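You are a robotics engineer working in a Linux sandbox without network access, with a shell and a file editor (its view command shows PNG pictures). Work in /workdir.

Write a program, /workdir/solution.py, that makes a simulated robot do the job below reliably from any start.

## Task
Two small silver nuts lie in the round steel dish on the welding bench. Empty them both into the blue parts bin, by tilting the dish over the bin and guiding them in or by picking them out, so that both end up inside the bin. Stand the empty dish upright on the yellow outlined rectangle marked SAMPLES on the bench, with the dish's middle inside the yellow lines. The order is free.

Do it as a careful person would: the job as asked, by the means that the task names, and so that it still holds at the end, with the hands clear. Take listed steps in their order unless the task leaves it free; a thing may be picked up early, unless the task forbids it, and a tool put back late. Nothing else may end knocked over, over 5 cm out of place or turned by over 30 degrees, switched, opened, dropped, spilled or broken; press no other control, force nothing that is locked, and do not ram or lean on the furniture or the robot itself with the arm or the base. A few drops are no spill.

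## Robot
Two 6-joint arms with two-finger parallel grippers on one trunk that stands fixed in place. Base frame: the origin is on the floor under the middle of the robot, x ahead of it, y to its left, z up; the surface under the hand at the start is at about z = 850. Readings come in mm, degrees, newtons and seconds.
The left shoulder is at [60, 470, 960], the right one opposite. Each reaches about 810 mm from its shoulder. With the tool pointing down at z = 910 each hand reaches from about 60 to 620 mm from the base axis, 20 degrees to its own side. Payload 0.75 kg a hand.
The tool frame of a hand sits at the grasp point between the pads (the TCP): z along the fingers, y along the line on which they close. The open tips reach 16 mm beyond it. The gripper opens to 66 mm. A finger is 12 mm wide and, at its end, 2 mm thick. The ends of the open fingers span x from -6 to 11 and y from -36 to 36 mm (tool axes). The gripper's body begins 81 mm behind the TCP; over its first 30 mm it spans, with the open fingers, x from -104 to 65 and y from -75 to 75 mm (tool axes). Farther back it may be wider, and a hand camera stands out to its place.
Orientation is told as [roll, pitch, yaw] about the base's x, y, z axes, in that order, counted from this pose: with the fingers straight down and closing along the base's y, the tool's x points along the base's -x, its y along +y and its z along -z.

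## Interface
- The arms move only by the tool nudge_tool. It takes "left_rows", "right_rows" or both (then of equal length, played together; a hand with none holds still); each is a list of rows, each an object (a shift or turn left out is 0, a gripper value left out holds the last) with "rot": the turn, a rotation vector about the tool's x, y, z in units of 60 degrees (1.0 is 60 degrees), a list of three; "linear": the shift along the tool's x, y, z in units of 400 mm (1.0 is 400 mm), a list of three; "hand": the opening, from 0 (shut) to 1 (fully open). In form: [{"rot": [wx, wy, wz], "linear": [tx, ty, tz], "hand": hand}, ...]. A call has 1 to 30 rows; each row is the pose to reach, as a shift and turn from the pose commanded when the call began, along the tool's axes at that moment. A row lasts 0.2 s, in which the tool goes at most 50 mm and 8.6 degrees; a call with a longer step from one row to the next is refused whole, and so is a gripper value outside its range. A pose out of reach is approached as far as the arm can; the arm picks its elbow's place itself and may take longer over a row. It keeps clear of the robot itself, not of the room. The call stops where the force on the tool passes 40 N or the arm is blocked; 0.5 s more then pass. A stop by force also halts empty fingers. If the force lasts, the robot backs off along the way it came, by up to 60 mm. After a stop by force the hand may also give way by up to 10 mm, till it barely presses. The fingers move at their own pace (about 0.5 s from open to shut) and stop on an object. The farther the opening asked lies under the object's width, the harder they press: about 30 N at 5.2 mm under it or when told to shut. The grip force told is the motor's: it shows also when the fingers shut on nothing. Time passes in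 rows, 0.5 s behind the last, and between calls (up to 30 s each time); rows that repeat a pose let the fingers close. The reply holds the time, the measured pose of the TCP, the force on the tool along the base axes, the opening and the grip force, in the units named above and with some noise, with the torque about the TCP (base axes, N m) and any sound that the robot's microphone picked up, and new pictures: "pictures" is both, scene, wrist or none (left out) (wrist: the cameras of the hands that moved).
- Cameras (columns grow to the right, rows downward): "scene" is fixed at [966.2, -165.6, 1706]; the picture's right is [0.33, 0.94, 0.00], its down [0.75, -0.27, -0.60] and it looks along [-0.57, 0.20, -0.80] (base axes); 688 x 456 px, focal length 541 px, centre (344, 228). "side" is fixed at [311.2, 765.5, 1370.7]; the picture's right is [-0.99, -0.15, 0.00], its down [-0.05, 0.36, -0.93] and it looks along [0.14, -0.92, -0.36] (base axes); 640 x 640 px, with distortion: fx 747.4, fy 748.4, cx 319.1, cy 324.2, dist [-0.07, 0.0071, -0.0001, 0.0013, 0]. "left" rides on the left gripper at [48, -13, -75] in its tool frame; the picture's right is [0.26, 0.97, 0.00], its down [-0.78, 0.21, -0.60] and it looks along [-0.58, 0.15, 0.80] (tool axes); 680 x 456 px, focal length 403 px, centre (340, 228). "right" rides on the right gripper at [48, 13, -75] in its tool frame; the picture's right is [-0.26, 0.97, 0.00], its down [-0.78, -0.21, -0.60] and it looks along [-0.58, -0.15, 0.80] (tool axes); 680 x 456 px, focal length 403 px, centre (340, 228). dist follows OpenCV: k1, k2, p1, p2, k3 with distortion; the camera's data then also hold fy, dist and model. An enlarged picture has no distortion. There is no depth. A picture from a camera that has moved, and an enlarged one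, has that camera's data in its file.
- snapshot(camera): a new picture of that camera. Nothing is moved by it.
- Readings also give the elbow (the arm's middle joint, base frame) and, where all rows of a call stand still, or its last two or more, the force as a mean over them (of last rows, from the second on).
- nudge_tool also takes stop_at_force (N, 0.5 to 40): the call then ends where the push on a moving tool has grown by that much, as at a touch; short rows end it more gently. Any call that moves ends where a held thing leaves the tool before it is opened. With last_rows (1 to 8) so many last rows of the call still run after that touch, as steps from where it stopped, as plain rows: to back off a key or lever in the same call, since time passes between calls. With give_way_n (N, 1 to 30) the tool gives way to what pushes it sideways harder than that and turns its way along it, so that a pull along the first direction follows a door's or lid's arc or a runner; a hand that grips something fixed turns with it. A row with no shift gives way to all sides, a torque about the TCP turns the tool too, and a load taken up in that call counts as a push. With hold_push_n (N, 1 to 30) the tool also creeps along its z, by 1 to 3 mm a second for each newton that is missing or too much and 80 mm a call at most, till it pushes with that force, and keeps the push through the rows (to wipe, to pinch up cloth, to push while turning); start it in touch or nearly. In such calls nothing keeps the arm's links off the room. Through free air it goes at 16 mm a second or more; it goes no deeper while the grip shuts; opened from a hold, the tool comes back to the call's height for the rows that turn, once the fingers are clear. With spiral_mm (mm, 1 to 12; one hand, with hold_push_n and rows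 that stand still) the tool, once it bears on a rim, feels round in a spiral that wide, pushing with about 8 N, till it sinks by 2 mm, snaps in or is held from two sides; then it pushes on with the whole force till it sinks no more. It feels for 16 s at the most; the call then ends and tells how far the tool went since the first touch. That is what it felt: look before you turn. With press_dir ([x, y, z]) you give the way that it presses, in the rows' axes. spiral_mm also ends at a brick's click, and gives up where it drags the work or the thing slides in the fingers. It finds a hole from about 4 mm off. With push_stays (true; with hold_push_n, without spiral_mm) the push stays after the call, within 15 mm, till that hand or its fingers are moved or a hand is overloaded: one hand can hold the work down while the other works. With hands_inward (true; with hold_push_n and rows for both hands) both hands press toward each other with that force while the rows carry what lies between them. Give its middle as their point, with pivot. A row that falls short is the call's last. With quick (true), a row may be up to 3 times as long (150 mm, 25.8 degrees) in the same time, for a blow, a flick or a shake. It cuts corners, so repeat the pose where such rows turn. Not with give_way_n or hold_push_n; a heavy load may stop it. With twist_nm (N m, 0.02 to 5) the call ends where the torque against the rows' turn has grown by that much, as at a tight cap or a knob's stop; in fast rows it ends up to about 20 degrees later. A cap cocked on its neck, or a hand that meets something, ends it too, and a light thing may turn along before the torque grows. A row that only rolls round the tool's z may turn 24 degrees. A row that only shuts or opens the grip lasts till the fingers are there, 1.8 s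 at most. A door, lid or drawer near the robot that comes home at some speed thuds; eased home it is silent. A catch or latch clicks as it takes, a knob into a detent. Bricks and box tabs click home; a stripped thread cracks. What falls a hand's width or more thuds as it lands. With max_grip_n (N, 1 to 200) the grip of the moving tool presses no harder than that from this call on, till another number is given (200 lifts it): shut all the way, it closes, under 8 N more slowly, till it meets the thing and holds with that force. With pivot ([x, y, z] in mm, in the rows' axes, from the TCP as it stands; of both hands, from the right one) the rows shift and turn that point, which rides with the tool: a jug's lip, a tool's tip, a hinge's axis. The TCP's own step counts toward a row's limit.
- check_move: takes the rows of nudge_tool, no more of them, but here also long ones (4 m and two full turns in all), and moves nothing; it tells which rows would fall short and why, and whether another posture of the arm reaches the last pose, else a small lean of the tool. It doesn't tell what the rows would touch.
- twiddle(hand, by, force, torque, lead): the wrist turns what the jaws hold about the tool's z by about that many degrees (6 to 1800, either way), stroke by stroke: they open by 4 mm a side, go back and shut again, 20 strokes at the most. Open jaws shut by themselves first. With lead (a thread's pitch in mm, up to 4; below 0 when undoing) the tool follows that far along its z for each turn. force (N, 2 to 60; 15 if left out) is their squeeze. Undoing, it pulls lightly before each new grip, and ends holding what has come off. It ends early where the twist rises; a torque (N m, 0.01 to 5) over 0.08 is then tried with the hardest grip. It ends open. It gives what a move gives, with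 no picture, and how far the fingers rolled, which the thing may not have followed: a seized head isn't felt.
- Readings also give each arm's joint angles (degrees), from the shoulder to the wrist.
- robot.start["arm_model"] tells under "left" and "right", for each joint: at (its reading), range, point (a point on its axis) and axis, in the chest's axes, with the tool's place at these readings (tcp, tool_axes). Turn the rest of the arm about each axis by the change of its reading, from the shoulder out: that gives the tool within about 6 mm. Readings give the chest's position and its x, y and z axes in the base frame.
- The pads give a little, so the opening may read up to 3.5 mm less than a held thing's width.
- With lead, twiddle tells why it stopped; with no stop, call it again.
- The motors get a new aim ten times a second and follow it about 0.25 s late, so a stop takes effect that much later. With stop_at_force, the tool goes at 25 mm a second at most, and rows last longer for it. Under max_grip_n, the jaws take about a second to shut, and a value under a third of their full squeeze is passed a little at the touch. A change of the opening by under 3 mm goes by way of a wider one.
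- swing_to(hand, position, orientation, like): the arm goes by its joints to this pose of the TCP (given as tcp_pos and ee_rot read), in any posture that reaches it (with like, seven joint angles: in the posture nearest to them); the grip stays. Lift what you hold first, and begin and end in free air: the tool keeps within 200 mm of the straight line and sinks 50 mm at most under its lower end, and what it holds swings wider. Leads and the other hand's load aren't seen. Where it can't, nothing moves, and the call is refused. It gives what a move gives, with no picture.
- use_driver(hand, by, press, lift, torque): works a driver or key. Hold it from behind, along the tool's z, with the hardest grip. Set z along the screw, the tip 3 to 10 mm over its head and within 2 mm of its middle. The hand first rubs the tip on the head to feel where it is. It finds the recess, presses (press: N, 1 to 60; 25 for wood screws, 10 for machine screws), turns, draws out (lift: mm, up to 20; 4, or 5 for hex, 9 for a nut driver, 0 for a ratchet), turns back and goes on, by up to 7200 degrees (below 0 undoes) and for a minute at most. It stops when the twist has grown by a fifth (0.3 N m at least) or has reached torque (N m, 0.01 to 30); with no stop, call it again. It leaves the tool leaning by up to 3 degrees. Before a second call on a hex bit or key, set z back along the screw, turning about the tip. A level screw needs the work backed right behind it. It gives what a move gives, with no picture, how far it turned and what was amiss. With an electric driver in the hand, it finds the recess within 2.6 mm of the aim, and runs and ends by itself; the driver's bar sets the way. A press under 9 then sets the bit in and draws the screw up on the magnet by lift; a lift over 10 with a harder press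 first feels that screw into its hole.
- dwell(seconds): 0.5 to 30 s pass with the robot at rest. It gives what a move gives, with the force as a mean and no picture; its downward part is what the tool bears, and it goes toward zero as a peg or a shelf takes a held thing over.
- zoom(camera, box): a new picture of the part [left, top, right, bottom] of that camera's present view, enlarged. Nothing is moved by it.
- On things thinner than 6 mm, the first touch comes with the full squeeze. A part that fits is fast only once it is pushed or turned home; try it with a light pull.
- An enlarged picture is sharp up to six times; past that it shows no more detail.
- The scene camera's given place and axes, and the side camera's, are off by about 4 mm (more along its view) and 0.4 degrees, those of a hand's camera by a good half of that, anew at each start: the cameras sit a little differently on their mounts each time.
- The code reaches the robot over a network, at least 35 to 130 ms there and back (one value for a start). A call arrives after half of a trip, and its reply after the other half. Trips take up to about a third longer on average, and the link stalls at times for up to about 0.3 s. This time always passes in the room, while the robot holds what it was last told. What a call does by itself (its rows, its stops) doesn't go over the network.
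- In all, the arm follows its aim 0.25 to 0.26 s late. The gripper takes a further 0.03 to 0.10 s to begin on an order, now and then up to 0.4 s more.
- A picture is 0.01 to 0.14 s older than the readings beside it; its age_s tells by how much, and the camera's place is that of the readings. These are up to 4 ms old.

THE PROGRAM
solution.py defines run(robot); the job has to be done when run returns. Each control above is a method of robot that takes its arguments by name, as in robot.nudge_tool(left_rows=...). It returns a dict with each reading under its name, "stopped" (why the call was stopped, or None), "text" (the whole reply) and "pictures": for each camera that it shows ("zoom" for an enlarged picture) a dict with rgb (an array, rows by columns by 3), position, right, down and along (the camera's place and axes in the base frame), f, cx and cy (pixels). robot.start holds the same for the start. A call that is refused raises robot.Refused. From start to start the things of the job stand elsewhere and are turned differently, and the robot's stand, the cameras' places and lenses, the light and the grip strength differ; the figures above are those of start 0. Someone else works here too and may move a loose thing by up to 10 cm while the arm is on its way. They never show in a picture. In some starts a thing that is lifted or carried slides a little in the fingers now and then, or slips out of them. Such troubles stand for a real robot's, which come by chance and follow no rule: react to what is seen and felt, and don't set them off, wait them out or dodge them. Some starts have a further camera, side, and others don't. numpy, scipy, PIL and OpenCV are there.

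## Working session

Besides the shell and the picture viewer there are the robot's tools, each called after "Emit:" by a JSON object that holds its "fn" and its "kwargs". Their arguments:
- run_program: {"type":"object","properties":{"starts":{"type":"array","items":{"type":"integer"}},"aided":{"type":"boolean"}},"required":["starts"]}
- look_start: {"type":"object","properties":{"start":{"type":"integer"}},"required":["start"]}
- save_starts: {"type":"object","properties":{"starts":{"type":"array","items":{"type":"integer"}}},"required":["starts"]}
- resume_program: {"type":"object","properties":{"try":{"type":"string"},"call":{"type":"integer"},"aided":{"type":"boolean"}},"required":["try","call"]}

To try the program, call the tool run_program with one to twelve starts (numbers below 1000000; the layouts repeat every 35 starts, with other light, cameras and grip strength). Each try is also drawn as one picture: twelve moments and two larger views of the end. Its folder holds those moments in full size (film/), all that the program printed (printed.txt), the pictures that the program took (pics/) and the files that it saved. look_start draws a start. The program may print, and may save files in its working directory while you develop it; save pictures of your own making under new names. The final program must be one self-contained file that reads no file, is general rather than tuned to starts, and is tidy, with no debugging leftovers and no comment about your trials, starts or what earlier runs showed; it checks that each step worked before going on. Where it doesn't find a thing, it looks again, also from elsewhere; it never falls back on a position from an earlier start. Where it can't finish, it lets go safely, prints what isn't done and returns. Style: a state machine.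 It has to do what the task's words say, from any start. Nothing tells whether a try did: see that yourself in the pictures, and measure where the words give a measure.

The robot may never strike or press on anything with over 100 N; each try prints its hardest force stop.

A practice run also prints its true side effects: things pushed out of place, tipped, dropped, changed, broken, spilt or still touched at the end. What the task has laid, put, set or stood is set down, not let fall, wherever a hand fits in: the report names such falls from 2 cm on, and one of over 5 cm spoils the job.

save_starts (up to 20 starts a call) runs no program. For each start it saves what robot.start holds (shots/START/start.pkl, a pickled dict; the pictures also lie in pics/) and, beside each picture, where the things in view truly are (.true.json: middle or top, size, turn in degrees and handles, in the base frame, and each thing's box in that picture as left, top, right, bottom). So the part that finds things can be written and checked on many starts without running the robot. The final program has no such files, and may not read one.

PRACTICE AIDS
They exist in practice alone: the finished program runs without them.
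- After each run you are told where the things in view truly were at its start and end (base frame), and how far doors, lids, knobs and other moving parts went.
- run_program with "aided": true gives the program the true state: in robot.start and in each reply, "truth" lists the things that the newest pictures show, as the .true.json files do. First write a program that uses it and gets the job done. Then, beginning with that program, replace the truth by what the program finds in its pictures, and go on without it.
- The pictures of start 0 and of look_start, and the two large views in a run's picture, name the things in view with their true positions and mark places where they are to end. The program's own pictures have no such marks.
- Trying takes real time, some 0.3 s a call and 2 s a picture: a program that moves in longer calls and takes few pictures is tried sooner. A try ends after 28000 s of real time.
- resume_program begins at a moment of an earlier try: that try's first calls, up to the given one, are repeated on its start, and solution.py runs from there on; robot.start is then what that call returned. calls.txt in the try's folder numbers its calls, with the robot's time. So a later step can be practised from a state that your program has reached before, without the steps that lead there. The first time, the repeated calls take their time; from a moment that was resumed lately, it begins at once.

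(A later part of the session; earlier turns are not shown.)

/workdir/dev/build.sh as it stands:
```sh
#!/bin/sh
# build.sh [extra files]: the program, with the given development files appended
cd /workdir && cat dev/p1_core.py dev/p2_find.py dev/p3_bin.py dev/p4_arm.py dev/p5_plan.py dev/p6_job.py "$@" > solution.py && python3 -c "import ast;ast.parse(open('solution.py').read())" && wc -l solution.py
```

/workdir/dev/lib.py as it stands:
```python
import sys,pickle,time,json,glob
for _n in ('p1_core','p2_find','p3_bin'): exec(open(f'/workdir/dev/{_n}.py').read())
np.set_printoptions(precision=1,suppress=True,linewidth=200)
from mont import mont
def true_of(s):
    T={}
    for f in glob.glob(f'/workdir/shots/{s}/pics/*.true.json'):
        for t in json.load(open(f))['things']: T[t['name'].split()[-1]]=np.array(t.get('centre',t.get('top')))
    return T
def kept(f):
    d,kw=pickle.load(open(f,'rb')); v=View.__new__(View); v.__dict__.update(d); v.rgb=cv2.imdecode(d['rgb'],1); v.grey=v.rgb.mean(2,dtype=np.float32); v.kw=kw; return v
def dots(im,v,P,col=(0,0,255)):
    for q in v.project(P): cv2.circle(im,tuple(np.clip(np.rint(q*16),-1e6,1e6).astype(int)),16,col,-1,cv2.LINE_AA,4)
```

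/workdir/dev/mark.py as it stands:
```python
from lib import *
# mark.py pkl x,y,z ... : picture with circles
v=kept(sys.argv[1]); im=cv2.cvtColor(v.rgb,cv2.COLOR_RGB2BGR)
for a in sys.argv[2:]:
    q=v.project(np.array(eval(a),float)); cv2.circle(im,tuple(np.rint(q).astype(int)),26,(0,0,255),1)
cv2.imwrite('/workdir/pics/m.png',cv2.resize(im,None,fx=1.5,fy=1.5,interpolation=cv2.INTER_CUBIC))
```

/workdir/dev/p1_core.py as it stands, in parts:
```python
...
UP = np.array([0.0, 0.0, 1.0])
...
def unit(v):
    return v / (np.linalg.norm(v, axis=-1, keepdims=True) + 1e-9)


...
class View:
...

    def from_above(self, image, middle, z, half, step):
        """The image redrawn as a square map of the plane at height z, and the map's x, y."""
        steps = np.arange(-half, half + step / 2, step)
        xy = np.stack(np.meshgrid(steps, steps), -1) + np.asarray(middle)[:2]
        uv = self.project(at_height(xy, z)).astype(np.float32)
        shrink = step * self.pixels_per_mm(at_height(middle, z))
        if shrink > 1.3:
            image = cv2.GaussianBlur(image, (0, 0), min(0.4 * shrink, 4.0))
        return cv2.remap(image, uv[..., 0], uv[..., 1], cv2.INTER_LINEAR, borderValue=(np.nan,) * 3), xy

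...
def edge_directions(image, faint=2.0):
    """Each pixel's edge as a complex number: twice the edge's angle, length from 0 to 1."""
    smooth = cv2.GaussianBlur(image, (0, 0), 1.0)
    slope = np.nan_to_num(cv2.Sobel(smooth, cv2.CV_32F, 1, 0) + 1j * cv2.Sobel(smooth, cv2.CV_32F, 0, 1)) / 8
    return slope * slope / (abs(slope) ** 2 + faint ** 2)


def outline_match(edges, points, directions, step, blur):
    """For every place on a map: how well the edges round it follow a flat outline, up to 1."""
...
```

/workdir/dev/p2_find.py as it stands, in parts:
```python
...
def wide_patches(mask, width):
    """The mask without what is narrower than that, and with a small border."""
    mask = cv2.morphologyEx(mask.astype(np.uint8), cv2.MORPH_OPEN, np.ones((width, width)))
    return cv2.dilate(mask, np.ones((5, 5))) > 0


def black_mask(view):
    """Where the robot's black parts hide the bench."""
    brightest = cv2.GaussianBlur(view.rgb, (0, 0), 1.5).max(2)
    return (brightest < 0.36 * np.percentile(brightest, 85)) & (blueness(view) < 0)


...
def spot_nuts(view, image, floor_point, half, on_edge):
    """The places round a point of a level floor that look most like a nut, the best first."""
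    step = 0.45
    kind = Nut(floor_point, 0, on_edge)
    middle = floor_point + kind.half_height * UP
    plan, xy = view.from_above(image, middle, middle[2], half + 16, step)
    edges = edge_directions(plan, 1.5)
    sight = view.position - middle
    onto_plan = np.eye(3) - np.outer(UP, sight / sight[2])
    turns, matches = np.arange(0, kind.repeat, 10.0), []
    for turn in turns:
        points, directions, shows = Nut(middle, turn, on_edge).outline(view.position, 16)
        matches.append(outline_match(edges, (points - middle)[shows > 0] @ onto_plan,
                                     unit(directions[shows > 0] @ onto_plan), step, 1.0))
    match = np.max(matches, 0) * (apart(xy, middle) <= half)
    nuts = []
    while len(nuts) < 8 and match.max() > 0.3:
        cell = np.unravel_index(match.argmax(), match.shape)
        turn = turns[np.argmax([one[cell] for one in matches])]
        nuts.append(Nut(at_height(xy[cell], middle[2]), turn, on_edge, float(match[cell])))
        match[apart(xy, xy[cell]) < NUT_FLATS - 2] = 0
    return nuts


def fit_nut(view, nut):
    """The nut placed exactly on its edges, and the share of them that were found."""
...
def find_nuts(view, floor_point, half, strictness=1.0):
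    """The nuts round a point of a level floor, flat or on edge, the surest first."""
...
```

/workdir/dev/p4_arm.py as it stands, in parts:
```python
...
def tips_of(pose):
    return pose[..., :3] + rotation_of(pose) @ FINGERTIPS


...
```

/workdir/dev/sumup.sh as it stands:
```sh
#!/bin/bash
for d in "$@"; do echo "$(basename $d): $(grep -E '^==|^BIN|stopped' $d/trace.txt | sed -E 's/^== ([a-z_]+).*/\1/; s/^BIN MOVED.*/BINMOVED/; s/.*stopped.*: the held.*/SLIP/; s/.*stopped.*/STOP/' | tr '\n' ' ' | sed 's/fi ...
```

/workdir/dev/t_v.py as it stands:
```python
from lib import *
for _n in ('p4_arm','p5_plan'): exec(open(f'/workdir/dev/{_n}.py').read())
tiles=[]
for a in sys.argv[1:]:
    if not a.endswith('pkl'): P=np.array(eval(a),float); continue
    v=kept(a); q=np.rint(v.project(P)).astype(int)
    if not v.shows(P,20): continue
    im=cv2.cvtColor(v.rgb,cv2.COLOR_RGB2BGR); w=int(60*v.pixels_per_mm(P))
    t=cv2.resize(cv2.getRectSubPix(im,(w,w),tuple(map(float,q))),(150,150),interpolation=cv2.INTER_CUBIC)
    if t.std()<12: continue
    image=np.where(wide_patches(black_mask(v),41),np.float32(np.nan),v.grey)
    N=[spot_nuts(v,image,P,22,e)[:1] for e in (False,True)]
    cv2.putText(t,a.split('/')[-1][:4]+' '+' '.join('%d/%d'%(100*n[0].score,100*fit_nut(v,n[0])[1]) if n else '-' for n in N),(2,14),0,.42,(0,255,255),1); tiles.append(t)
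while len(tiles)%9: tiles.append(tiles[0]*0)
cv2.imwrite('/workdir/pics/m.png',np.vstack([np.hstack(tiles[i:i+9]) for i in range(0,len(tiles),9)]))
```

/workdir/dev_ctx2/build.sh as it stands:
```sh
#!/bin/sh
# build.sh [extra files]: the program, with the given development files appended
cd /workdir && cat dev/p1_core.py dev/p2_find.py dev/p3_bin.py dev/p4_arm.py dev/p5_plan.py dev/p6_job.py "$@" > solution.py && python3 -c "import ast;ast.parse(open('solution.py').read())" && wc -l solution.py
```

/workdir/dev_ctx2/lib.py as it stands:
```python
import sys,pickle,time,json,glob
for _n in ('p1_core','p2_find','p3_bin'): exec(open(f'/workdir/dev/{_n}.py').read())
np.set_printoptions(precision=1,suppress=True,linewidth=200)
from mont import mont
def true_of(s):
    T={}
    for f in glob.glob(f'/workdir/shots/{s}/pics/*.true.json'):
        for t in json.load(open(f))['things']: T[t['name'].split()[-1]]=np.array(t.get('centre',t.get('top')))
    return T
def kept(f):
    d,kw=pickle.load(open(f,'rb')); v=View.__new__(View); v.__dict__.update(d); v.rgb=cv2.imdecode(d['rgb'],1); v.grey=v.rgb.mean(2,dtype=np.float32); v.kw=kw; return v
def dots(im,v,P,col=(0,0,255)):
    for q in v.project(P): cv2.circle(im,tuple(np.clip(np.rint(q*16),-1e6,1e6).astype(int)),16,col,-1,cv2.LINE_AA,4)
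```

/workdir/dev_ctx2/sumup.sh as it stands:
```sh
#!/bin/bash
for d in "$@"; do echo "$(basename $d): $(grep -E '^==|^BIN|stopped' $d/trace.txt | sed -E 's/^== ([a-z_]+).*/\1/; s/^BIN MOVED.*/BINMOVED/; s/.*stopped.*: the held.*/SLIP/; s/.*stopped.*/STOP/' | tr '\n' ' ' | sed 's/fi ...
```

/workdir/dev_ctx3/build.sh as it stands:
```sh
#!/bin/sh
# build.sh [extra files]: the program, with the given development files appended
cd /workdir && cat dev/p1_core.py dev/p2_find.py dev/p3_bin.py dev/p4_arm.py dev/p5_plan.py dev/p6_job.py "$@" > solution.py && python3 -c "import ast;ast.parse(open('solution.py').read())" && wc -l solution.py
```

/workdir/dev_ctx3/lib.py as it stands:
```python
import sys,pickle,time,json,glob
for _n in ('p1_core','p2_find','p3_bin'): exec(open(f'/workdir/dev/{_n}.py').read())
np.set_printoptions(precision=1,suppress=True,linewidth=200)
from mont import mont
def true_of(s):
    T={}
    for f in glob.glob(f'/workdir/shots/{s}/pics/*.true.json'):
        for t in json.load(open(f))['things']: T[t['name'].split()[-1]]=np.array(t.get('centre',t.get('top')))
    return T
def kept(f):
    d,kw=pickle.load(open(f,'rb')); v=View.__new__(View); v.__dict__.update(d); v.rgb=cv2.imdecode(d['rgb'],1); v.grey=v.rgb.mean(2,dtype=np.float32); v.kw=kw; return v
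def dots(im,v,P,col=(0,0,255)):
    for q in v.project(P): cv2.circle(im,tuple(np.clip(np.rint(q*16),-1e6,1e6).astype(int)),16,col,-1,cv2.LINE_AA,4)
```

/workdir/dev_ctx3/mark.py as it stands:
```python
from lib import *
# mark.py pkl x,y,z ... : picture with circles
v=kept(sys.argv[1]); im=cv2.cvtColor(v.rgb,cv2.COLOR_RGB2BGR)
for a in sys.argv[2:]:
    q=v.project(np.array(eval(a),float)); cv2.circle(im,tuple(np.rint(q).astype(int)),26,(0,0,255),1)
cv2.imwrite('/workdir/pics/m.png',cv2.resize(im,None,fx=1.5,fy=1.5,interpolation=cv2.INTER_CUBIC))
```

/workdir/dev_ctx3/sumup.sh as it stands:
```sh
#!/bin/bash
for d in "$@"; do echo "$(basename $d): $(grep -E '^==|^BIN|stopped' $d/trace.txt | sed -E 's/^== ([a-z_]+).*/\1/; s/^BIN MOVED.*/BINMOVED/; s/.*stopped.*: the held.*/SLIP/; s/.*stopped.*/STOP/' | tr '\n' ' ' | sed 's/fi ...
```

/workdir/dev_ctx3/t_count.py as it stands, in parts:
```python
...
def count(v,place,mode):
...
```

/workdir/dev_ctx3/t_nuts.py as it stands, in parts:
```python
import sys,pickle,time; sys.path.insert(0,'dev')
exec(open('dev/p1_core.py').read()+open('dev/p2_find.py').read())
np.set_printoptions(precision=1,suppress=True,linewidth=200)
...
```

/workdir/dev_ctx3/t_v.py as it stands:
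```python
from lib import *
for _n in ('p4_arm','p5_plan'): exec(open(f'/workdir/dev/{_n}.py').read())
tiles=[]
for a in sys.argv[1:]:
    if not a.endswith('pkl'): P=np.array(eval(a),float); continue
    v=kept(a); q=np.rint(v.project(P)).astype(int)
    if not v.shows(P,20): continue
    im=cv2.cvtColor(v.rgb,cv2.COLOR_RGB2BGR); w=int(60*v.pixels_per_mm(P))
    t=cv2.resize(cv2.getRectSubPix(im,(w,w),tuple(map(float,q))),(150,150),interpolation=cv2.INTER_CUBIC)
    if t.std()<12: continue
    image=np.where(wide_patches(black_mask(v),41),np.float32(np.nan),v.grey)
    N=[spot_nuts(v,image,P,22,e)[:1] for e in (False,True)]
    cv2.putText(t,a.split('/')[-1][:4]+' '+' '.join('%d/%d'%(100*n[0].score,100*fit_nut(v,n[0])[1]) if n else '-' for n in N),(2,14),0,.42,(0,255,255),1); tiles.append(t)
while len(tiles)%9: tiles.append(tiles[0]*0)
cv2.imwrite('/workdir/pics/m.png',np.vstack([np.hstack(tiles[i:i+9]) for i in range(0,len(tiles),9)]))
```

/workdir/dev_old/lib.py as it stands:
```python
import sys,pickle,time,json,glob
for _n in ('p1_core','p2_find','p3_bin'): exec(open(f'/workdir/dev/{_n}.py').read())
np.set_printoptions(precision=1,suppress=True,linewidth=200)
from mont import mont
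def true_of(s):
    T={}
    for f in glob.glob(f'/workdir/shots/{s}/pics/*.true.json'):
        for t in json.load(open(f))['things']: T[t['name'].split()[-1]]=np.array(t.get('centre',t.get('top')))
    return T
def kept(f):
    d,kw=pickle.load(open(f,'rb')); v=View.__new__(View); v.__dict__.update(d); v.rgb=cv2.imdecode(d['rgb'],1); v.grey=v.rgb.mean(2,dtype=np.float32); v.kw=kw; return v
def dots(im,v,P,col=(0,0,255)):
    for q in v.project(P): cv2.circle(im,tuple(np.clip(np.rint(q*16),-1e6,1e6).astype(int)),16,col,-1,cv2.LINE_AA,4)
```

Emit:
{"fn": "run_program", "kwargs": {"starts": [2,8,20,26,6,10,27,31], "aided": true}}

```text
start 2: the program ran to its end; ended at 198 s after 134 calls; force stops 0; side effects: none; picture: runs/019_start2/film.png
truly, at the start (base frame, mm): M10 nut middle [440.0, 130.0, 868.0], turned -90.0 degrees; parts bin middle [620.0, 150.0, 912.0], turned 0.0 degrees; M10 nut middle [440.0, 85.0, 868.0], turned -90.0 degrees; steel parts dish middle [440.0, 110.0, 871.0], turned -90.0 degrees; yellow marked square top [580.0, -110.0, 850.0], turned -90.0 degrees
truly, at the end (base frame, mm): M10 nut middle [593.0, 144.0, 862.0], turned 10.0 degrees; parts bin middle [620.0, 150.0, 912.0], turned 0.0 degrees; M10 nut middle [626.0, 190.0, 862.0], turned 123.0 degrees; steel parts dish middle [585.0, -109.0, 871.0], turned -111.0 degrees; yellow marked square top [580.0, -110.0, 850.0], turned -90.0 degrees; marker pen middle [625.0, 375.0, 859.0], turned -88.0 degrees
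DELIVER_NUT was interrupted: the held thing left the tool
Done: both nuts are in the bin and the dish stands on the yellow rectangle.

start 8: the program ran to its end; ended at 186 s after 131 calls; force stops 0; side effects: none; picture: runs/019_start8/film.png
truly, at the start (base frame, mm): M10 nut middle [390.0, 130.0, 868.0], turned -90.0 degrees; parts bin middle [570.0, 150.0, 912.0], turned 0.0 degrees; M10 nut middle [390.0, 85.0, 868.0], turned -90.0 degrees; steel parts dish middle [390.0, 110.0, 871.0], turned -90.0 degrees; yellow marked square top [530.0, -110.0, 850.0], turned -90.0 degrees
truly, at the end (base frame, mm): M10 nut middle [540.0, 165.0, 862.0], turned 143.0 degrees; parts bin middle [570.0, 150.0, 912.0], turned 0.0 degrees; M10 nut middle [592.0, 186.0, 862.0], turned -75.0 degrees; steel parts dish middle [527.0, -108.0, 871.0], turned -112.0 degrees; yellow marked square top [530.0, -110.0, 850.0], turned -90.0 degrees; marker pen middle [575.0, 375.0, 859.0], turned -88.0 degrees
DELIVER_NUT was interrupted: the held thing left the tool
Done: both nuts are in the bin and the dish stands on the yellow rectangle.

start 20: the program ran to its end; ended at 229 s after 139 calls; force stops 0; side effects: none; picture: runs/019_start20/film.png
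truly, at the start (base frame, mm): M10 nut middle [390.0, 130.0, 868.0], turned -90.0 degrees; parts bin middle [570.0, 150.0, 912.0], turned 0.0 degrees; M10 nut middle [390.0, 85.0, 868.0], turned -90.0 degrees; steel parts dish middle [390.0, 110.0, 871.0], turned -90.0 degrees; yellow marked square top [530.0, -110.0, 850.0], turned -90.0 degrees
truly, at the end (base frame, mm): M10 nut middle [553.0, 150.0, 863.0], turned 114.0 degrees; parts bin middle [570.0, 150.0, 912.0], turned 0.0 degrees; M10 nut middle [565.0, 145.0, 858.0], turned 178.0 degrees; steel parts dish middle [529.0, -109.0, 871.0], turned -104.0 degrees; yellow marked square top [530.0, -110.0, 850.0], turned -90.0 degrees; marker pen middle [575.0, 375.0, 859.0], turned -88.0 degrees
DELIVER_NUT was interrupted: the held thing left the tool
Done: both nuts are in the bin and the dish stands on the yellow rectangle.

start 26: the program ran to its end; ended at 183 s after 126 calls; force stops 0; side effects: none; picture: runs/019_start26/film.png
truly, at the start (base frame, mm): M10 nut middle [390.0, 130.0, 868.0], turned -90.0 degrees; parts bin middle [570.0, 150.0, 912.0], turned 0.0 degrees; M10 nut middle [390.0, 85.0, 868.0], turned -90.0 degrees; steel parts dish middle [390.0, 110.0, 871.0], turned -90.0 degrees; yellow marked square top [530.0, -110.0, 850.0], turned -90.0 degrees
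truly, at the end (base frame, mm): M10 nut middle [549.0, 146.0, 862.0], turned 116.0 degrees; parts bin middle [570.0, 150.0, 912.0], turned 0.0 degrees; M10 nut middle [561.0, 165.0, 862.0], turned -111.0 degrees; steel parts dish middle [535.0, -112.0, 871.0], turned -111.0 degrees; yellow marked square top [530.0, -110.0, 850.0], turned -90.0 degrees; marker pen middle [575.0, 375.0, 859.0], turned -88.0 degrees
DELIVER_NUT was interrupted: the held thing left the tool
Done: both nuts are in the bin and the dish stands on the yellow rectangle.

start 6: the program ran to its end; ended at 187 s after 128 calls; force stops 0; side effects: none; picture: runs/019_start6/film.png
truly, at the start (base frame, mm): M10 nut middle [440.0, 130.0, 868.0], turned -90.0 degrees; parts bin middle [620.0, 150.0, 912.0], turned 0.0 degrees; M10 nut middle [440.0, 85.0, 868.0], turned -90.0 degrees; steel parts dish middle [440.0, 110.0, 871.0], turned -90.0 degrees; yellow marked square top [580.0, -110.0, 850.0], turned -90.0 degrees
truly, at the end (base frame, mm): M10 nut middle [649.0, 200.0, 858.0], turned 112.0 degrees; parts bin middle [620.0, 150.0, 912.0], turned 0.0 degrees; M10 nut middle [642.0, 178.0, 858.0], turned -176.0 degrees; steel parts dish middle [580.0, -103.0, 871.0], turned -108.0 degrees; yellow marked square top [580.0, -110.0, 850.0], turned -90.0 degrees; marker pen middle [625.0, 375.0, 859.0], turned -88.0 degrees
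DELIVER_NUT was interrupted: the held thing left the tool
Done: both nuts are in the bin and the dish stands on the yellow rectangle.

start 10: the program ran to its end; ended at 354 s after 209 calls; force stops 0; side effects: none; picture: runs/019_start10/film.png
truly, at the start (base frame, mm): M10 nut middle [440.0, 80.0, 868.0], turned -90.0 degrees; parts bin middle [620.0, 100.0, 912.0], turned 0.0 degrees; M10 nut middle [440.0, 35.0, 868.0], turned -90.0 degrees; steel parts dish middle [440.0, 60.0, 871.0], turned -90.0 degrees; yellow marked square top [580.0, -160.0, 850.0], turned -90.0 degrees
truly, at the end (base frame, mm): M10 nut middle [583.0, 142.0, 858.0], turned -104.0 degrees; parts bin middle [620.0, 100.0, 912.0], turned 0.0 degrees; M10 nut middle [588.0, 163.0, 858.0], turned -21.0 degrees; steel parts dish middle [576.0, -160.0, 871.0], turned -106.0 degrees; yellow marked square top [580.0, -160.0, 850.0], turned -90.0 degrees; marker pen middle [625.0, 325.0, 859.0], turned -88.0 degrees
DELIVER_NUT was interrupted: the held thing left the tool
CARRY_DISH was interrupted: stopped in row 7 (right hand): the held thing left the tool; the commanded pose is now the measured one
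Done: both nuts are in the bin and the dish stands on the yellow rectangle.

start 27: the program ran to its end; ended at 202 s after 134 calls; force stops 0; side effects: none; picture: runs/019_start27/film.png
truly, at the start (base frame, mm): M10 nut middle [390.0, 80.0, 868.0], turned -90.0 degrees; parts bin middle [570.0, 100.0, 912.0], turned 0.0 degrees; M10 nut middle [390.0, 35.0, 868.0], turned -90.0 degrees; steel parts dish middle [390.0, 60.0, 871.0], turned -90.0 degrees; yellow marked square top [530.0, -160.0, 850.0], turned -90.0 degrees; marker pen middle [575.0, 325.0, 859.0], turned -88.0 degrees
truly, at the end (base frame, mm): M10 nut middle [573.0, 165.0, 862.0], turned -171.0 degrees; parts bin middle [570.0, 100.0, 912.0], turned 0.0 degrees; M10 nut middle [557.0, 109.0, 858.0], turned -174.0 degrees; steel parts dish middle [529.0, -158.0, 871.0], turned -113.0 degrees; yellow marked square top [530.0, -160.0, 850.0], turned -90.0 degrees; marker pen middle [575.0, 325.0, 859.0], turned -88.0 degrees
DELIVER_NUT was interrupted: the held thing left the tool
Done: both nuts are in the bin and the dish stands on the yellow rectangle.

start 31: the program ran to its end; ended at 593 s after 300 calls; force stops 0; side effects: none; picture: runs/019_start31/film.png
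truly, at the start (base frame, mm): M10 nut middle [390.0, 80.0, 868.0], turned -90.0 degrees; parts bin middle [570.0, 100.0, 912.0], turned 0.0 degrees; M10 nut middle [390.0, 35.0, 868.0], turned -90.0 degrees; steel parts dish middle [390.0, 60.0, 871.0], turned -90.0 degrees; yellow marked square top [530.0, -160.0, 850.0], turned -90.0 degrees
truly, at the end (base frame, mm): M10 nut middle [576.0, 161.0, 862.0], turned -112.0 degrees; parts bin middle [570.0, 100.0, 912.0], turned 0.0 degrees; M10 nut middle [481.0, 31.0, 858.0], turned 118.0 degrees; steel parts dish middle [525.0, -163.0, 871.0], turned -105.0 degrees; yellow marked square top [530.0, -160.0, 850.0], turned -90.0 degrees
truly, parts that move: brush start button slides from 0 (shut) to 4 (open) mm: -0 at the start, -0 to -0 on the way, -0 at the end; cup brush turns from 0 (shut) to 360 (open) degrees: 0 at the start, 0 to 0 on the way, 0 at the end; welding torch trigger slides from 0 (shut) to 5 (open) mm: -0 at the start, -0 to -0 on the way, -0 at the end; jig tilt switch turns from -60 (shut) to 60 (open) degrees: 0 at the start, 0 to 0 on the way, 0 at the end
DELIVER_NUT was interrupted: the held thing left the tool
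Not done: 1 of the nuts can't be seen in the bin.
```

```bash
cd /workdir; dev/sumup.sh runs/019*31 runs/019*10 | cut -c1-400; grep -E 'find_nuts Nut|plan_pick' runs/019_start31/trace.txt | cut -c1-150 | head -20; cd dev; python3 t_v.py 481,31,850 ../runs/019_start31/v0[1-7]*_left_search_b*
```

```text
019_start31: survey find_nut pick_nut recover survey NUT find_nut search_bin search_dish search_bench pick_nut grasp_dish carry_dish check_dish find_nut search_bin search_dish search_bench pick_nut find_nut search_bin search_dish search_bench pick_nut find_nut search_bin search_dish search_bench pick_nut find_nut search_bin search_dish pick_nut find_nut search_bin search_dish search_bench finish 
019_start10: survey NUT find_nut pick_nut recover survey find_nut search_bin search_dish search_bench pick_nut grasp_dish carry_dish SLIP recover survey find_nut search_bin search_dish search_bench pick_nut grasp_dish carry_dish check_dish find_nut search_bin search_dish search_bench pick_nut deliver_nut check_bin find_nut check_dish finish 
    find_nuts Nut([387.8  36.9 868. ] 4 0.67) Nut([387.6  82.  868. ] 0 0.61)
    plan_pick [388.   33.9 880.    0.    0.  -86.1]
    find_nuts Nut([387.6  37.8 868. ] -2 0.73)
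    find_nuts Nut([387.8  82.2 868. ] -2 0.64)
    plan_pick [387.7  79.2 880.    0.   -0.  -91.9]
    find_nuts Nut([388.5  83.4 868. ] 8 0.59)
    find_nuts Nut([577.5 165.7 862.5] 157 EDGE 0.56)
    find_nuts Nut([575.8 165.  862.5] 154 EDGE 0.58)
    find_nuts Nut([575.7 164.7 862.5] 159 EDGE 0.58)
    find_nuts Nut([482.2  36.6 858.5] 24 EDGE 0.67)
    plan_pick None
    find_nuts Nut([578.5 166.3 862.5] 158 EDGE 0.57)
    find_nuts Nut([482.4  35.7 858.5] 24 EDGE 0.72)
    plan_pick [471.1  42.2 863.5 -21.8 -38.5 -36. ]
    find_nuts Nut([578.  167.7 862.5] 156 EDGE 0.56)
    find_nuts Nut([482.3  36.1 858.5] 20 EDGE 0.70)
    plan_pick [473.9  39.2 863.6 -15.2 -41.3 -20.2]
    find_nuts Nut([579.1 168.3 862.5] 151 EDGE 0.57)
    find_nuts Nut([575.9 164.8 862.5] 154 EDGE 0.60)
    find_nuts Nut([482.2  37.9 858.5] 22 EDGE 0.72)
```

View /workdir/pics/m.png

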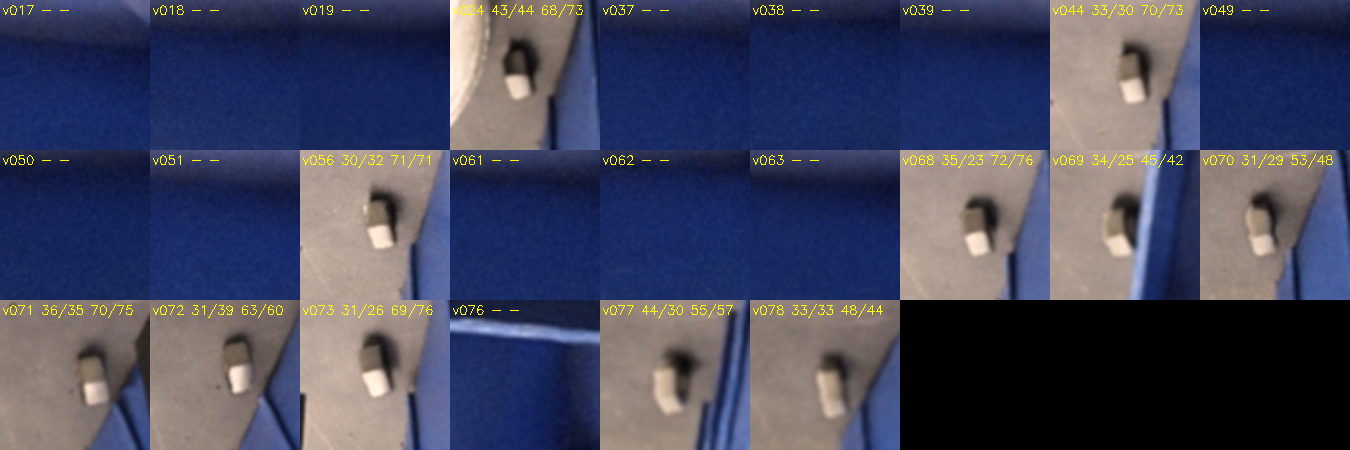

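```bash
cd /workdir/dev; ls ../runs/019_start31/*left_pick_nut*; python3 mark.py ../runs/019_start31/v045* 482.4,35.7,858.5; cp ../pics/m.png ../pics/m1.png; python3 - <<'EOF'
from lib import *
for f in sorted(glob.glob('../runs/019_start31/*left_pick_nut*'))[2:]:
    v=kept(f); image=np.where(wide_patches(black_mask(v),41),np.float32(np.nan),v.grey)
    for e in (False,True):
        print(f[-24:],e,[(np.rint(n.middle[:2]).astype(int).tolist(),int(n.turn),round(n.score,2),round(fit_nut(v,n)[1].item(),2)) for n in spot_nuts(v,image,np.array([482.4,35.7,850]),45,e)[:2]])
EOF
```

```text
../runs/019_start31/v004_left_pick_nut.pkl
../runs/019_start31/v009_left_pick_nut.pkl
../runs/019_start31/v045_left_pick_nut.pkl
../runs/019_start31/v057_left_pick_nut.pkl
1/v045_left_pick_nut.pkl False []
1/v045_left_pick_nut.pkl True [([485, 28], 50, 0.51, 0.21), ([518, 8], 50, 0.47, 0.15)]
1/v057_left_pick_nut.pkl False []
1/v057_left_pick_nut.pkl True [([486, 26], 100, 0.47, 0.34), ([522, 15], 60, 0.4, 0.26)]
```

View /workdir/pics/m1.png

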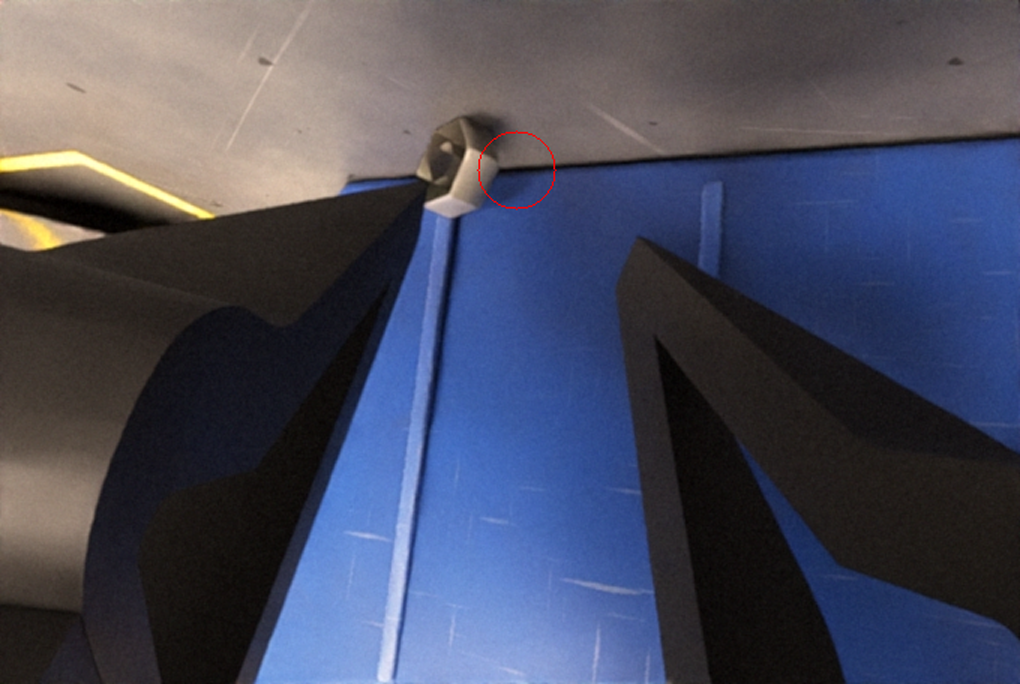

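```bash
cd /workdir/dev; cp p2_find.py /tmp/p2_before.py; cat > t_hover.py <<'EOF'
from lib import *
from multiprocessing import Pool
for _n in ('p4_arm','p5_plan'): exec(open(f'/workdir/dev/{_n}.py').read())
def jobs():
  for d in [x for p in sys.argv[1:] for x in sorted(glob.glob(p))]:
    L=open(d+'/trace.txt').read().split('\n')
    for i,l in enumerate(L):
        if not l.startswith('    plan_pick [') : continue
        pose=np.array(l.split('[')[1].rstrip(']').split(),float)
        for m in L[i:]:
            if m.startswith('=='): break
            if m.startswith('  view') and 'scene' not in m: yield glob.glob(d+'/v%03d_*'%int(m.split()[1]))[0],pose
def one(j):
    cv2.setNumThreads(1)
    f,pose=j; v=kept(f); t=tips_of(pose); N=find_nuts(v,t,30,.88)
    s=unit(t-v.position)
    return '%s slant %.0f '%(f[8:-17],np.degrees(np.arccos(-s[2])))+' '.join('%d,%d%s%d'%(*(n.middle[:2]-t[:2]),'E' if n.on_edge else 'f',100*n.score) for n in N)
if __name__=='__main__':
    print('\n'.join(Pool(2).map(one,list(jobs()))))
EOF
OMP_NUM_THREADS=1 python3 t_hover.py '../runs/01[6-9]*' > /tmp/h0.txt
python3 - <<'EOF'
def rep(s,a,b):
    assert s.count(a)==1,a
    return s.replace(a,b)
f=open('p2_find.py').read()
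f=rep(f,'''    plan, xy = view.from_above(image, middle, middle[2], half + 16, step)
    edges = edge_directions(plan, 1.5)
    sight = view.position - middle
    onto_plan = np.eye(3) - np.outer(UP, sight / sight[2])
''','''    steepness = max(unit(view.position - middle)[2], 0.3)
    plan, xy = view.from_above(image, middle, middle[2], half + 15 / steepness, step)
    edges = edge_directions(plan, 1.5)
''')
f=rep(f,'''        matches.append(outline_match(edges, (points - middle)[shows > 0] @ onto_plan,
                                     unit(directions[shows > 0] @ onto_plan), step, 1.0))
''','''        flat, ahead = (view.on_plane(ends[shows > 0], middle[2]) for ends in (points, points + 0.1 * directions))
        matches.append(outline_match(edges, flat - middle, unit(ahead - flat), step, 1.0))
''')
open('p2_find.py','w').write(f)
c=open('p1_core.py').read()
c=rep(c,'''    def from_above(self''','''    def on_plane(self, points, z):
        """Where the lines of sight through the points meet the plane at height z."""
        sight = points - self.position
        return self.position + sight * (z - self.position[2]) / sight[..., 2:]

    def from_above(self''')
open('p1_core.py','w').write(c)
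EOF
OMP_NUM_THREADS=1 python3 t_hover.py '../runs/01[6-9]*' > /tmp/h1.txt; wc -l /tmp/h0.txt; paste -d'|' /tmp/h0.txt <(cut -d' ' -f4- /tmp/h1.txt) | awk '$3>40 || NF!=4'
```

```text
95 /tmp/h0.txt
016_start1/v044_ slant 61 10,20f71|10,21f68
016_start1/v055_ slant 58 6,18f68|6,18f63
016_start1/v083_ slant 62 8,4f70|8,4f66
016_start11/v045_ slant 59 0,-12f72|-1,-13f72
016_start2/v012_ slant 19 1,0f47|1,1f48 9,17f37
016_start2/v017_ slant 31 1,0f51|1,0f51 0,-12E43
016_start3/v043_ slant 54 |-8,-7f38
016_start4/v012_ slant 21 3,2f69 -4,-19E48|3,2f68
016_start4/v024_ slant 52 0,10E55|0,10E57
017_start1/v042_ slant 54 0,13f58|0,13f59
017_start1/v044_ slant 61 10,0f78|10,-1f75
017_start13/v043_ slant 60 -7,-7E62|-7,-7E64
017_start17/v004_ slant 20 3,1f68 9,17f37|3,1f69 9,17f37
017_start17/v044_ slant 57 -11,5f58|-11,5f54
017_start17/v046_ slant 64 8,0f73|8,0f66
017_start19/v043_ slant 54 -1,-6f46|-1,-6f43
017_start25/v004_ slant 18 7,1f47 2,14f36|7,1f50 2,14f37
017_start25/v043_ slant 52 7,8f45|7,8f44
017_start5/v043_ slant 61 -6,1f44|-6,2f37
017_start5/v045_ slant 69 3,-1f48|2,-1f43
017_start9/v017_ slant 31 0,-1f58 -11,19E42|0,-1f54
018_start15/v004_ slant 21 3,1f68|2,1f68 10,16f36
018_start2/v012_ slant 20 2,0f44|1,0f44 -4,-22E44
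018_start3/v045_ slant 57 -6,3f77|-6,3f73
018_start3/v047_ slant 63 3,-1f76|3,-1f78
018_start4/v012_ slant 21 3,2f66 -5,-18E43|3,2f67 -7,-18E45 6,15f36
018_start9/v004_ slant 20 2,0f70 6,15f37|2,0f70 6,15f36
019_start10/v004_ slant 28 4,1f77 10,21f39|4,1f74
019_start10/v012_ slant 21 2,0f52 11,15f36|2,0f58 11,15f37
019_start10/v061_ slant 66 -4,4f82|-5,4f75
019_start10/v063_ slant 74 6,-6f62|6,-6f67
019_start2/v004_ slant 20 3,1f54 -8,-19E44|3,1f58 -6,-19E43
019_start20/v017_ slant 31 -4,0f69 5,-16f38|-3,0f68 5,-16f40
019_start26/v012_ slant 20 0,0f45 7,19f40|0,0f46 7,19f41
019_start26/v017_ slant 42 6,-2f70|6,-2f73
019_start27/v009_ slant 19 1,0f74 -1,-22f59 10,16f39|1,0f73 -1,-22f58 10,17f40
019_start31/v004_ slant 21 0,0f73|0,1f70 2,17E43
019_start31/v045_ slant 61 0,-14E51|0,-14E61
019_start31/v057_ slant 60 |
019_start6/v012_ slant 20 0,0f42|0,0f45 2,23E42
019_start8/v013_ slant 20 -1,0f65 7,21f41|0,0f67 7,21f41
```

```bash
cd /workdir; dev/build.sh; awk 'length>120' solution.py | wc -l; grep -nE 'open\(|pickle|truth|trace|start[0-9]' solution.py | head; python3 -m pyflakes solution.py 2>&1 | head; cp solution.py /workdir/solution_v19.bak
```

```text
1310 solution.py
0
python3.13: No module named pyflakes
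```

Emit:
{"fn": "run_program", "kwargs": {"starts": [70,71,72,73,74,75,76,78,80,85,94,99]}}

```text
start 70: the program ran to its end; ended at 156 s after 112 calls; force stops 0; side effects: none; picture: runs/020_start70/film.png
truly, at the start (base frame, mm): M10 nut middle [440.0, 80.0, 868.0], turned -90.0 degrees; parts bin middle [615.0, 117.0, 912.0], turned 1.0 degrees; M10 nut middle [440.0, 35.0, 868.0], turned -90.0 degrees; steel parts dish middle [440.0, 60.0, 871.0], turned -90.0 degrees; yellow marked square top [580.0, -160.0, 850.0], turned -90.0 degrees
truly, at the end (base frame, mm): M10 nut middle [649.0, 167.0, 858.0], turned -66.0 degrees; parts bin middle [615.0, 117.0, 912.0], turned 1.0 degrees; M10 nut middle [657.0, 146.0, 858.0], turned -113.0 degrees; steel parts dish middle [572.0, -177.0, 871.0], turned -117.0 degrees; yellow marked square top [580.0, -160.0, 850.0], turned -90.0 degrees; marker pen middle [625.0, 325.0, 859.0], turned -88.0 degrees
truly, parts that move: brush start button slides from 0 (shut) to 4 (open) mm: -0 at the start, -0 to -0 on the way, -0 at the end
Done: both nuts are in the bin and the dish stands on the yellow rectangle.

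start 71: the program ran to its end; ended at 146 s after 98 calls; force stops 0; side effects: none; picture: runs/020_start71/film.png
truly, at the start (base frame, mm): M10 nut middle [390.0, 30.0, 868.0], turned -90.0 degrees; parts bin middle [570.0, 50.0, 912.0], turned 0.0 degrees; M10 nut middle [390.0, -15.0, 868.0], turned -90.0 degrees; steel parts dish middle [390.0, 10.0, 871.0], turned -90.0 degrees; yellow marked square top [530.0, -210.0, 850.0], turned -90.0 degrees
truly, at the end (base frame, mm): M10 nut middle [630.0, 124.0, 858.0], turned -37.0 degrees; parts bin middle [570.0, 50.0, 912.0], turned 0.0 degrees; M10 nut middle [622.0, 97.0, 858.0], turned -109.0 degrees; steel parts dish middle [528.0, -201.0, 871.0], turned -109.0 degrees; yellow marked square top [530.0, -210.0, 850.0], turned -90.0 degrees; scouring pad middle [660.0, -260.0, 856.0], turned -2.0 degrees
truly, parts that move: brush start button slides from 0 (shut) to 4 (open) mm: -0 at the start, -0 to -0 on the way, -0 at the end
Done: both nuts are in the bin and the dish stands on the yellow rectangle.

start 72: the program ran to its end; ended at 175 s after 121 calls; force stops 0; side effects: none; picture: runs/020_start72/film.png
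truly, at the start (base frame, mm): M10 nut middle [440.0, 130.0, 868.0], turned -90.0 degrees; parts bin middle [620.0, 150.0, 912.0], turned 0.0 degrees; M10 nut middle [440.0, 85.0, 868.0], turned -90.0 degrees; steel parts dish middle [440.0, 110.0, 871.0], turned -90.0 degrees; yellow marked square top [580.0, -110.0, 850.0], turned -90.0 degrees
truly, at the end (base frame, mm): M10 nut middle [596.0, 221.0, 858.0], turned -120.0 degrees; parts bin middle [620.0, 150.0, 912.0], turned 0.0 degrees; M10 nut middle [626.0, 176.0, 862.0], turned -125.0 degrees; steel parts dish middle [584.0, -109.0, 871.0], turned -107.0 degrees; yellow marked square top [580.0, -110.0, 850.0], turned -90.0 degrees; marker pen middle [625.0, 375.0, 859.0], turned -88.0 degrees
truly, parts that move: line clamp switch turns from -45 (shut) to 45 (open) degrees: -45 at the start, -45 to -45 on the way, -45 at the end
CARRY_DISH was interrupted: stopped in row 7 (right hand): the held thing left the tool; the commanded pose is now the measured one
Done: both nuts are in the bin and the dish stands on the yellow rectangle.

start 73: the program ran to its end; ended at 154 s after 103 calls; force stops 0; side effects: none; picture: runs/020_start73/film.png
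truly, at the start (base frame, mm): M10 nut middle [440.0, 80.0, 868.0], turned -90.0 degrees; parts bin middle [620.0, 100.0, 912.0], turned 0.0 degrees; M10 nut middle [440.0, 35.0, 868.0], turned -90.0 degrees; steel parts dish middle [440.0, 60.0, 871.0], turned -90.0 degrees; yellow marked square top [580.0, -160.0, 850.0], turned -90.0 degrees
truly, at the end (base frame, mm): M10 nut middle [669.0, 135.0, 858.0], turned -6.0 degrees; parts bin middle [620.0, 100.0, 912.0], turned 0.0 degrees; M10 nut middle [660.0, 162.0, 862.0], turned -23.0 degrees; steel parts dish middle [588.0, -160.0, 871.0], turned -115.0 degrees; yellow marked square top [580.0, -160.0, 850.0], turned -90.0 degrees; marker pen middle [625.0, 325.0, 859.0], turned -88.0 degrees
Done: both nuts are in the bin and the dish stands on the yellow rectangle.

start 74: the program ran to its end; ended at 150 s after 104 calls; force stops 0; side effects: none; picture: runs/020_start74/film.png
truly, at the start (base frame, mm): M10 nut middle [390.0, 130.0, 868.0], turned -90.0 degrees; parts bin middle [570.0, 150.0, 912.0], turned 0.0 degrees; M10 nut middle [390.0, 85.0, 868.0], turned -90.0 degrees; steel parts dish middle [390.0, 110.0, 871.0], turned -90.0 degrees; yellow marked square top [530.0, -110.0, 850.0], turned -90.0 degrees
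truly, at the end (base frame, mm): M10 nut middle [539.0, 159.0, 858.0], turned -57.0 degrees; parts bin middle [570.0, 150.0, 912.0], turned 0.0 degrees; M10 nut middle [549.0, 195.0, 858.0], turned 180.0 degrees; steel parts dish middle [537.0, -118.0, 871.0], turned -121.0 degrees; yellow marked square top [530.0, -110.0, 850.0], turned -90.0 degrees; marker pen middle [575.0, 375.0, 859.0], turned -88.0 degrees
truly, parts that move: line clamp switch turns from -45 (shut) to 45 (open) degrees: -45 at the start, -45 to -45 on the way, -45 at the end
Done: both nuts are in the bin and the dish stands on the yellow rectangle.

start 75: the program ran to its end; ended at 144 s after 103 calls; force stops 0; side effects: none; picture: runs/020_start75/film.png
truly, at the start (base frame, mm): M10 nut middle [390.0, 80.0, 868.0], turned -90.0 degrees; parts bin middle [570.0, 100.0, 912.0], turned 0.0 degrees; M10 nut middle [390.0, 35.0, 868.0], turned -90.0 degrees; steel parts dish middle [390.0, 60.0, 871.0], turned -90.0 degrees; yellow marked square top [530.0, -160.0, 850.0], turned -90.0 degrees
truly, at the end (base frame, mm): M10 nut middle [594.0, 147.0, 858.0], turned 158.0 degrees; parts bin middle [570.0, 100.0, 912.0], turned 0.0 degrees; M10 nut middle [563.0, 145.0, 858.0], turned -180.0 degrees; steel parts dish middle [524.0, -154.0, 871.0], turned -113.0 degrees; yellow marked square top [530.0, -160.0, 850.0], turned -90.0 degrees; marker pen middle [575.0, 325.0, 859.0], turned -88.0 degrees
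Done: both nuts are in the bin and the dish stands on the yellow rectangle.

start 76: the program ran to its end; ended at 150 s after 105 calls; force stops 0; side effects: none; picture: runs/020_start76/film.png
truly, at the start (base frame, mm): M10 nut middle [440.0, 130.0, 868.0], turned -90.0 degrees; parts bin middle [620.0, 150.0, 912.0], turned 0.0 degrees; M10 nut middle [440.0, 85.0, 868.0], turned -90.0 degrees; steel parts dish middle [440.0, 110.0, 871.0], turned -90.0 degrees; yellow marked square top [580.0, -110.0, 850.0], turned -90.0 degrees
truly, at the end (base frame, mm): M10 nut middle [642.0, 186.0, 858.0], turned 177.0 degrees; parts bin middle [620.0, 150.0, 912.0], turned 0.0 degrees; M10 nut middle [662.0, 182.0, 858.0], turned 136.0 degrees; steel parts dish middle [580.0, -101.0, 871.0], turned -107.0 degrees; yellow marked square top [580.0, -110.0, 850.0], turned -90.0 degrees; marker pen middle [625.0, 375.0, 859.0], turned -88.0 degrees
truly, parts that move: brush start button slides from 0 (shut) to 4 (open) mm: -0 at the start, -0 to -0 on the way, -0 at the end
Done: both nuts are in the bin and the dish stands on the yellow rectangle.

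start 78: the program ran to its end; ended at 150 s after 102 calls; force stops 0; side effects: none; picture: runs/020_start78/film.png
truly, at the start (base frame, mm): M10 nut middle [390.0, 130.0, 868.0], turned -90.0 degrees; parts bin middle [570.0, 150.0, 912.0], turned 0.0 degrees; M10 nut middle [390.0, 85.0, 868.0], turned -90.0 degrees; steel parts dish middle [390.0, 110.0, 871.0], turned -90.0 degrees; yellow marked square top [530.0, -110.0, 850.0], turned -90.0 degrees
truly, at the end (base frame, mm): M10 nut middle [562.0, 190.0, 862.0], turned -115.0 degrees; parts bin middle [570.0, 150.0, 912.0], turned 0.0 degrees; M10 nut middle [548.0, 158.0, 858.0], turned -44.0 degrees; steel parts dish middle [532.0, -114.0, 871.0], turned -111.0 degrees; yellow marked square top [530.0, -110.0, 850.0], turned -90.0 degrees; marker pen middle [575.0, 375.0, 859.0], turned -88.0 degrees
Done: both nuts are in the bin and the dish stands on the yellow rectangle.

start 80: the program ran to its end; ended at 155 s after 103 calls; force stops 0; side effects: none; picture: runs/020_start80/film.png
truly, at the start (base frame, mm): M10 nut middle [440.0, 80.0, 868.0], turned -90.0 degrees; parts bin middle [620.0, 100.0, 912.0], turned 0.0 degrees; M10 nut middle [440.0, 35.0, 868.0], turned -90.0 degrees; steel parts dish middle [440.0, 60.0, 871.0], turned -90.0 degrees; yellow marked square top [580.0, -160.0, 850.0], turned -90.0 degrees
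truly, at the end (base frame, mm): M10 nut middle [671.0, 130.0, 858.0], turned -1.0 degrees; parts bin middle [620.0, 100.0, 912.0], turned 0.0 degrees; M10 nut middle [562.0, 99.0, 858.0], turned 93.0 degrees; steel parts dish middle [579.0, -157.0, 871.0], turned -106.0 degrees; yellow marked square top [580.0, -160.0, 850.0], turned -90.0 degrees; marker pen middle [625.0, 325.0, 859.0], turned -88.0 degrees
truly, parts that move: brush start button slides from 0 (shut) to 4 (open) mm: -0 at the start, -0 to -0 on the way, -0 at the end
Done: both nuts are in the bin and the dish stands on the yellow rectangle.

start 85: the program ran to its end; ended at 145 s after 101 calls; force stops 0; side effects: none; picture: runs/020_start85/film.png
truly, at the start (base frame, mm): M10 nut middle [390.0, 80.0, 868.0], turned -90.0 degrees; parts bin middle [570.0, 100.0, 912.0], turned 0.0 degrees; M10 nut middle [390.0, 35.0, 868.0], turned -90.0 degrees; steel parts dish middle [390.0, 60.0, 871.0], turned -90.0 degrees; yellow marked square top [530.0, -160.0, 850.0], turned -90.0 degrees
truly, at the end (base frame, mm): M10 nut middle [543.0, 146.0, 858.0], turned 177.0 degrees; parts bin middle [570.0, 100.0, 912.0], turned 0.0 degrees; M10 nut middle [574.0, 167.0, 862.0], turned -158.0 degrees; steel parts dish middle [523.0, -154.0, 871.0], turned -107.0 degrees; yellow marked square top [530.0, -160.0, 850.0], turned -90.0 degrees; marker pen middle [575.0, 325.0, 859.0], turned -88.0 degrees
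Done: both nuts are in the bin and the dish stands on the yellow rectangle.

start 94: the program ran to its end; ended at 158 s after 107 calls; force stops 0; side effects: none; picture: runs/020_start94/film.png
truly, at the start (base frame, mm): M10 nut middle [390.0, 130.0, 868.0], turned -90.0 degrees; parts bin middle [570.0, 150.0, 912.0], turned 0.0 degrees; M10 nut middle [390.0, 85.0, 868.0], turned -90.0 degrees; steel parts dish middle [390.0, 110.0, 871.0], turned -90.0 degrees; yellow marked square top [530.0, -110.0, 850.0], turned -90.0 degrees
truly, at the end (base frame, mm): M10 nut middle [543.0, 157.0, 858.0], turned 180.0 degrees; parts bin middle [570.0, 150.0, 912.0], turned 0.0 degrees; M10 nut middle [545.0, 185.0, 862.0], turned -79.0 degrees; steel parts dish middle [530.0, -113.0, 871.0], turned -117.0 degrees; yellow marked square top [530.0, -110.0, 850.0], turned -90.0 degrees; marker pen middle [575.0, 375.0, 859.0], turned -88.0 degrees
Done: both nuts are in the bin and the dish stands on the yellow rectangle.

start 99: the program ran to its end; ended at 153 s after 99 calls; force stops 0; side effects: none; picture: runs/020_start99/film.png
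truly, at the start (base frame, mm): M10 nut middle [390.0, 80.0, 868.0], turned -90.0 degrees; parts bin middle [570.0, 100.0, 912.0], turned 0.0 degrees; M10 nut middle [390.0, 35.0, 868.0], turned -90.0 degrees; steel parts dish middle [390.0, 60.0, 871.0], turned -90.0 degrees; yellow marked square top [530.0, -160.0, 850.0], turned -90.0 degrees; marker pen middle [575.0, 325.0, 859.0], turned -88.0 degrees
truly, at the end (base frame, mm): M10 nut middle [580.0, 116.0, 862.0], turned 170.0 degrees; parts bin middle [570.0, 100.0, 912.0], turned 0.0 degrees; M10 nut middle [584.0, 160.0, 858.0], turned -172.0 degrees; steel parts dish middle [534.0, -161.0, 871.0], turned -111.0 degrees; yellow marked square top [530.0, -160.0, 850.0], turned -90.0 degrees; marker pen middle [575.0, 325.0, 859.0], turned -88.0 degrees
truly, parts that move: brush start button slides from 0 (shut) to 4 (open) mm: -0 at the start, -0 to -0 on the way, -0 at the end
Done: both nuts are in the bin and the dish stands on the yellow rectangle.
```

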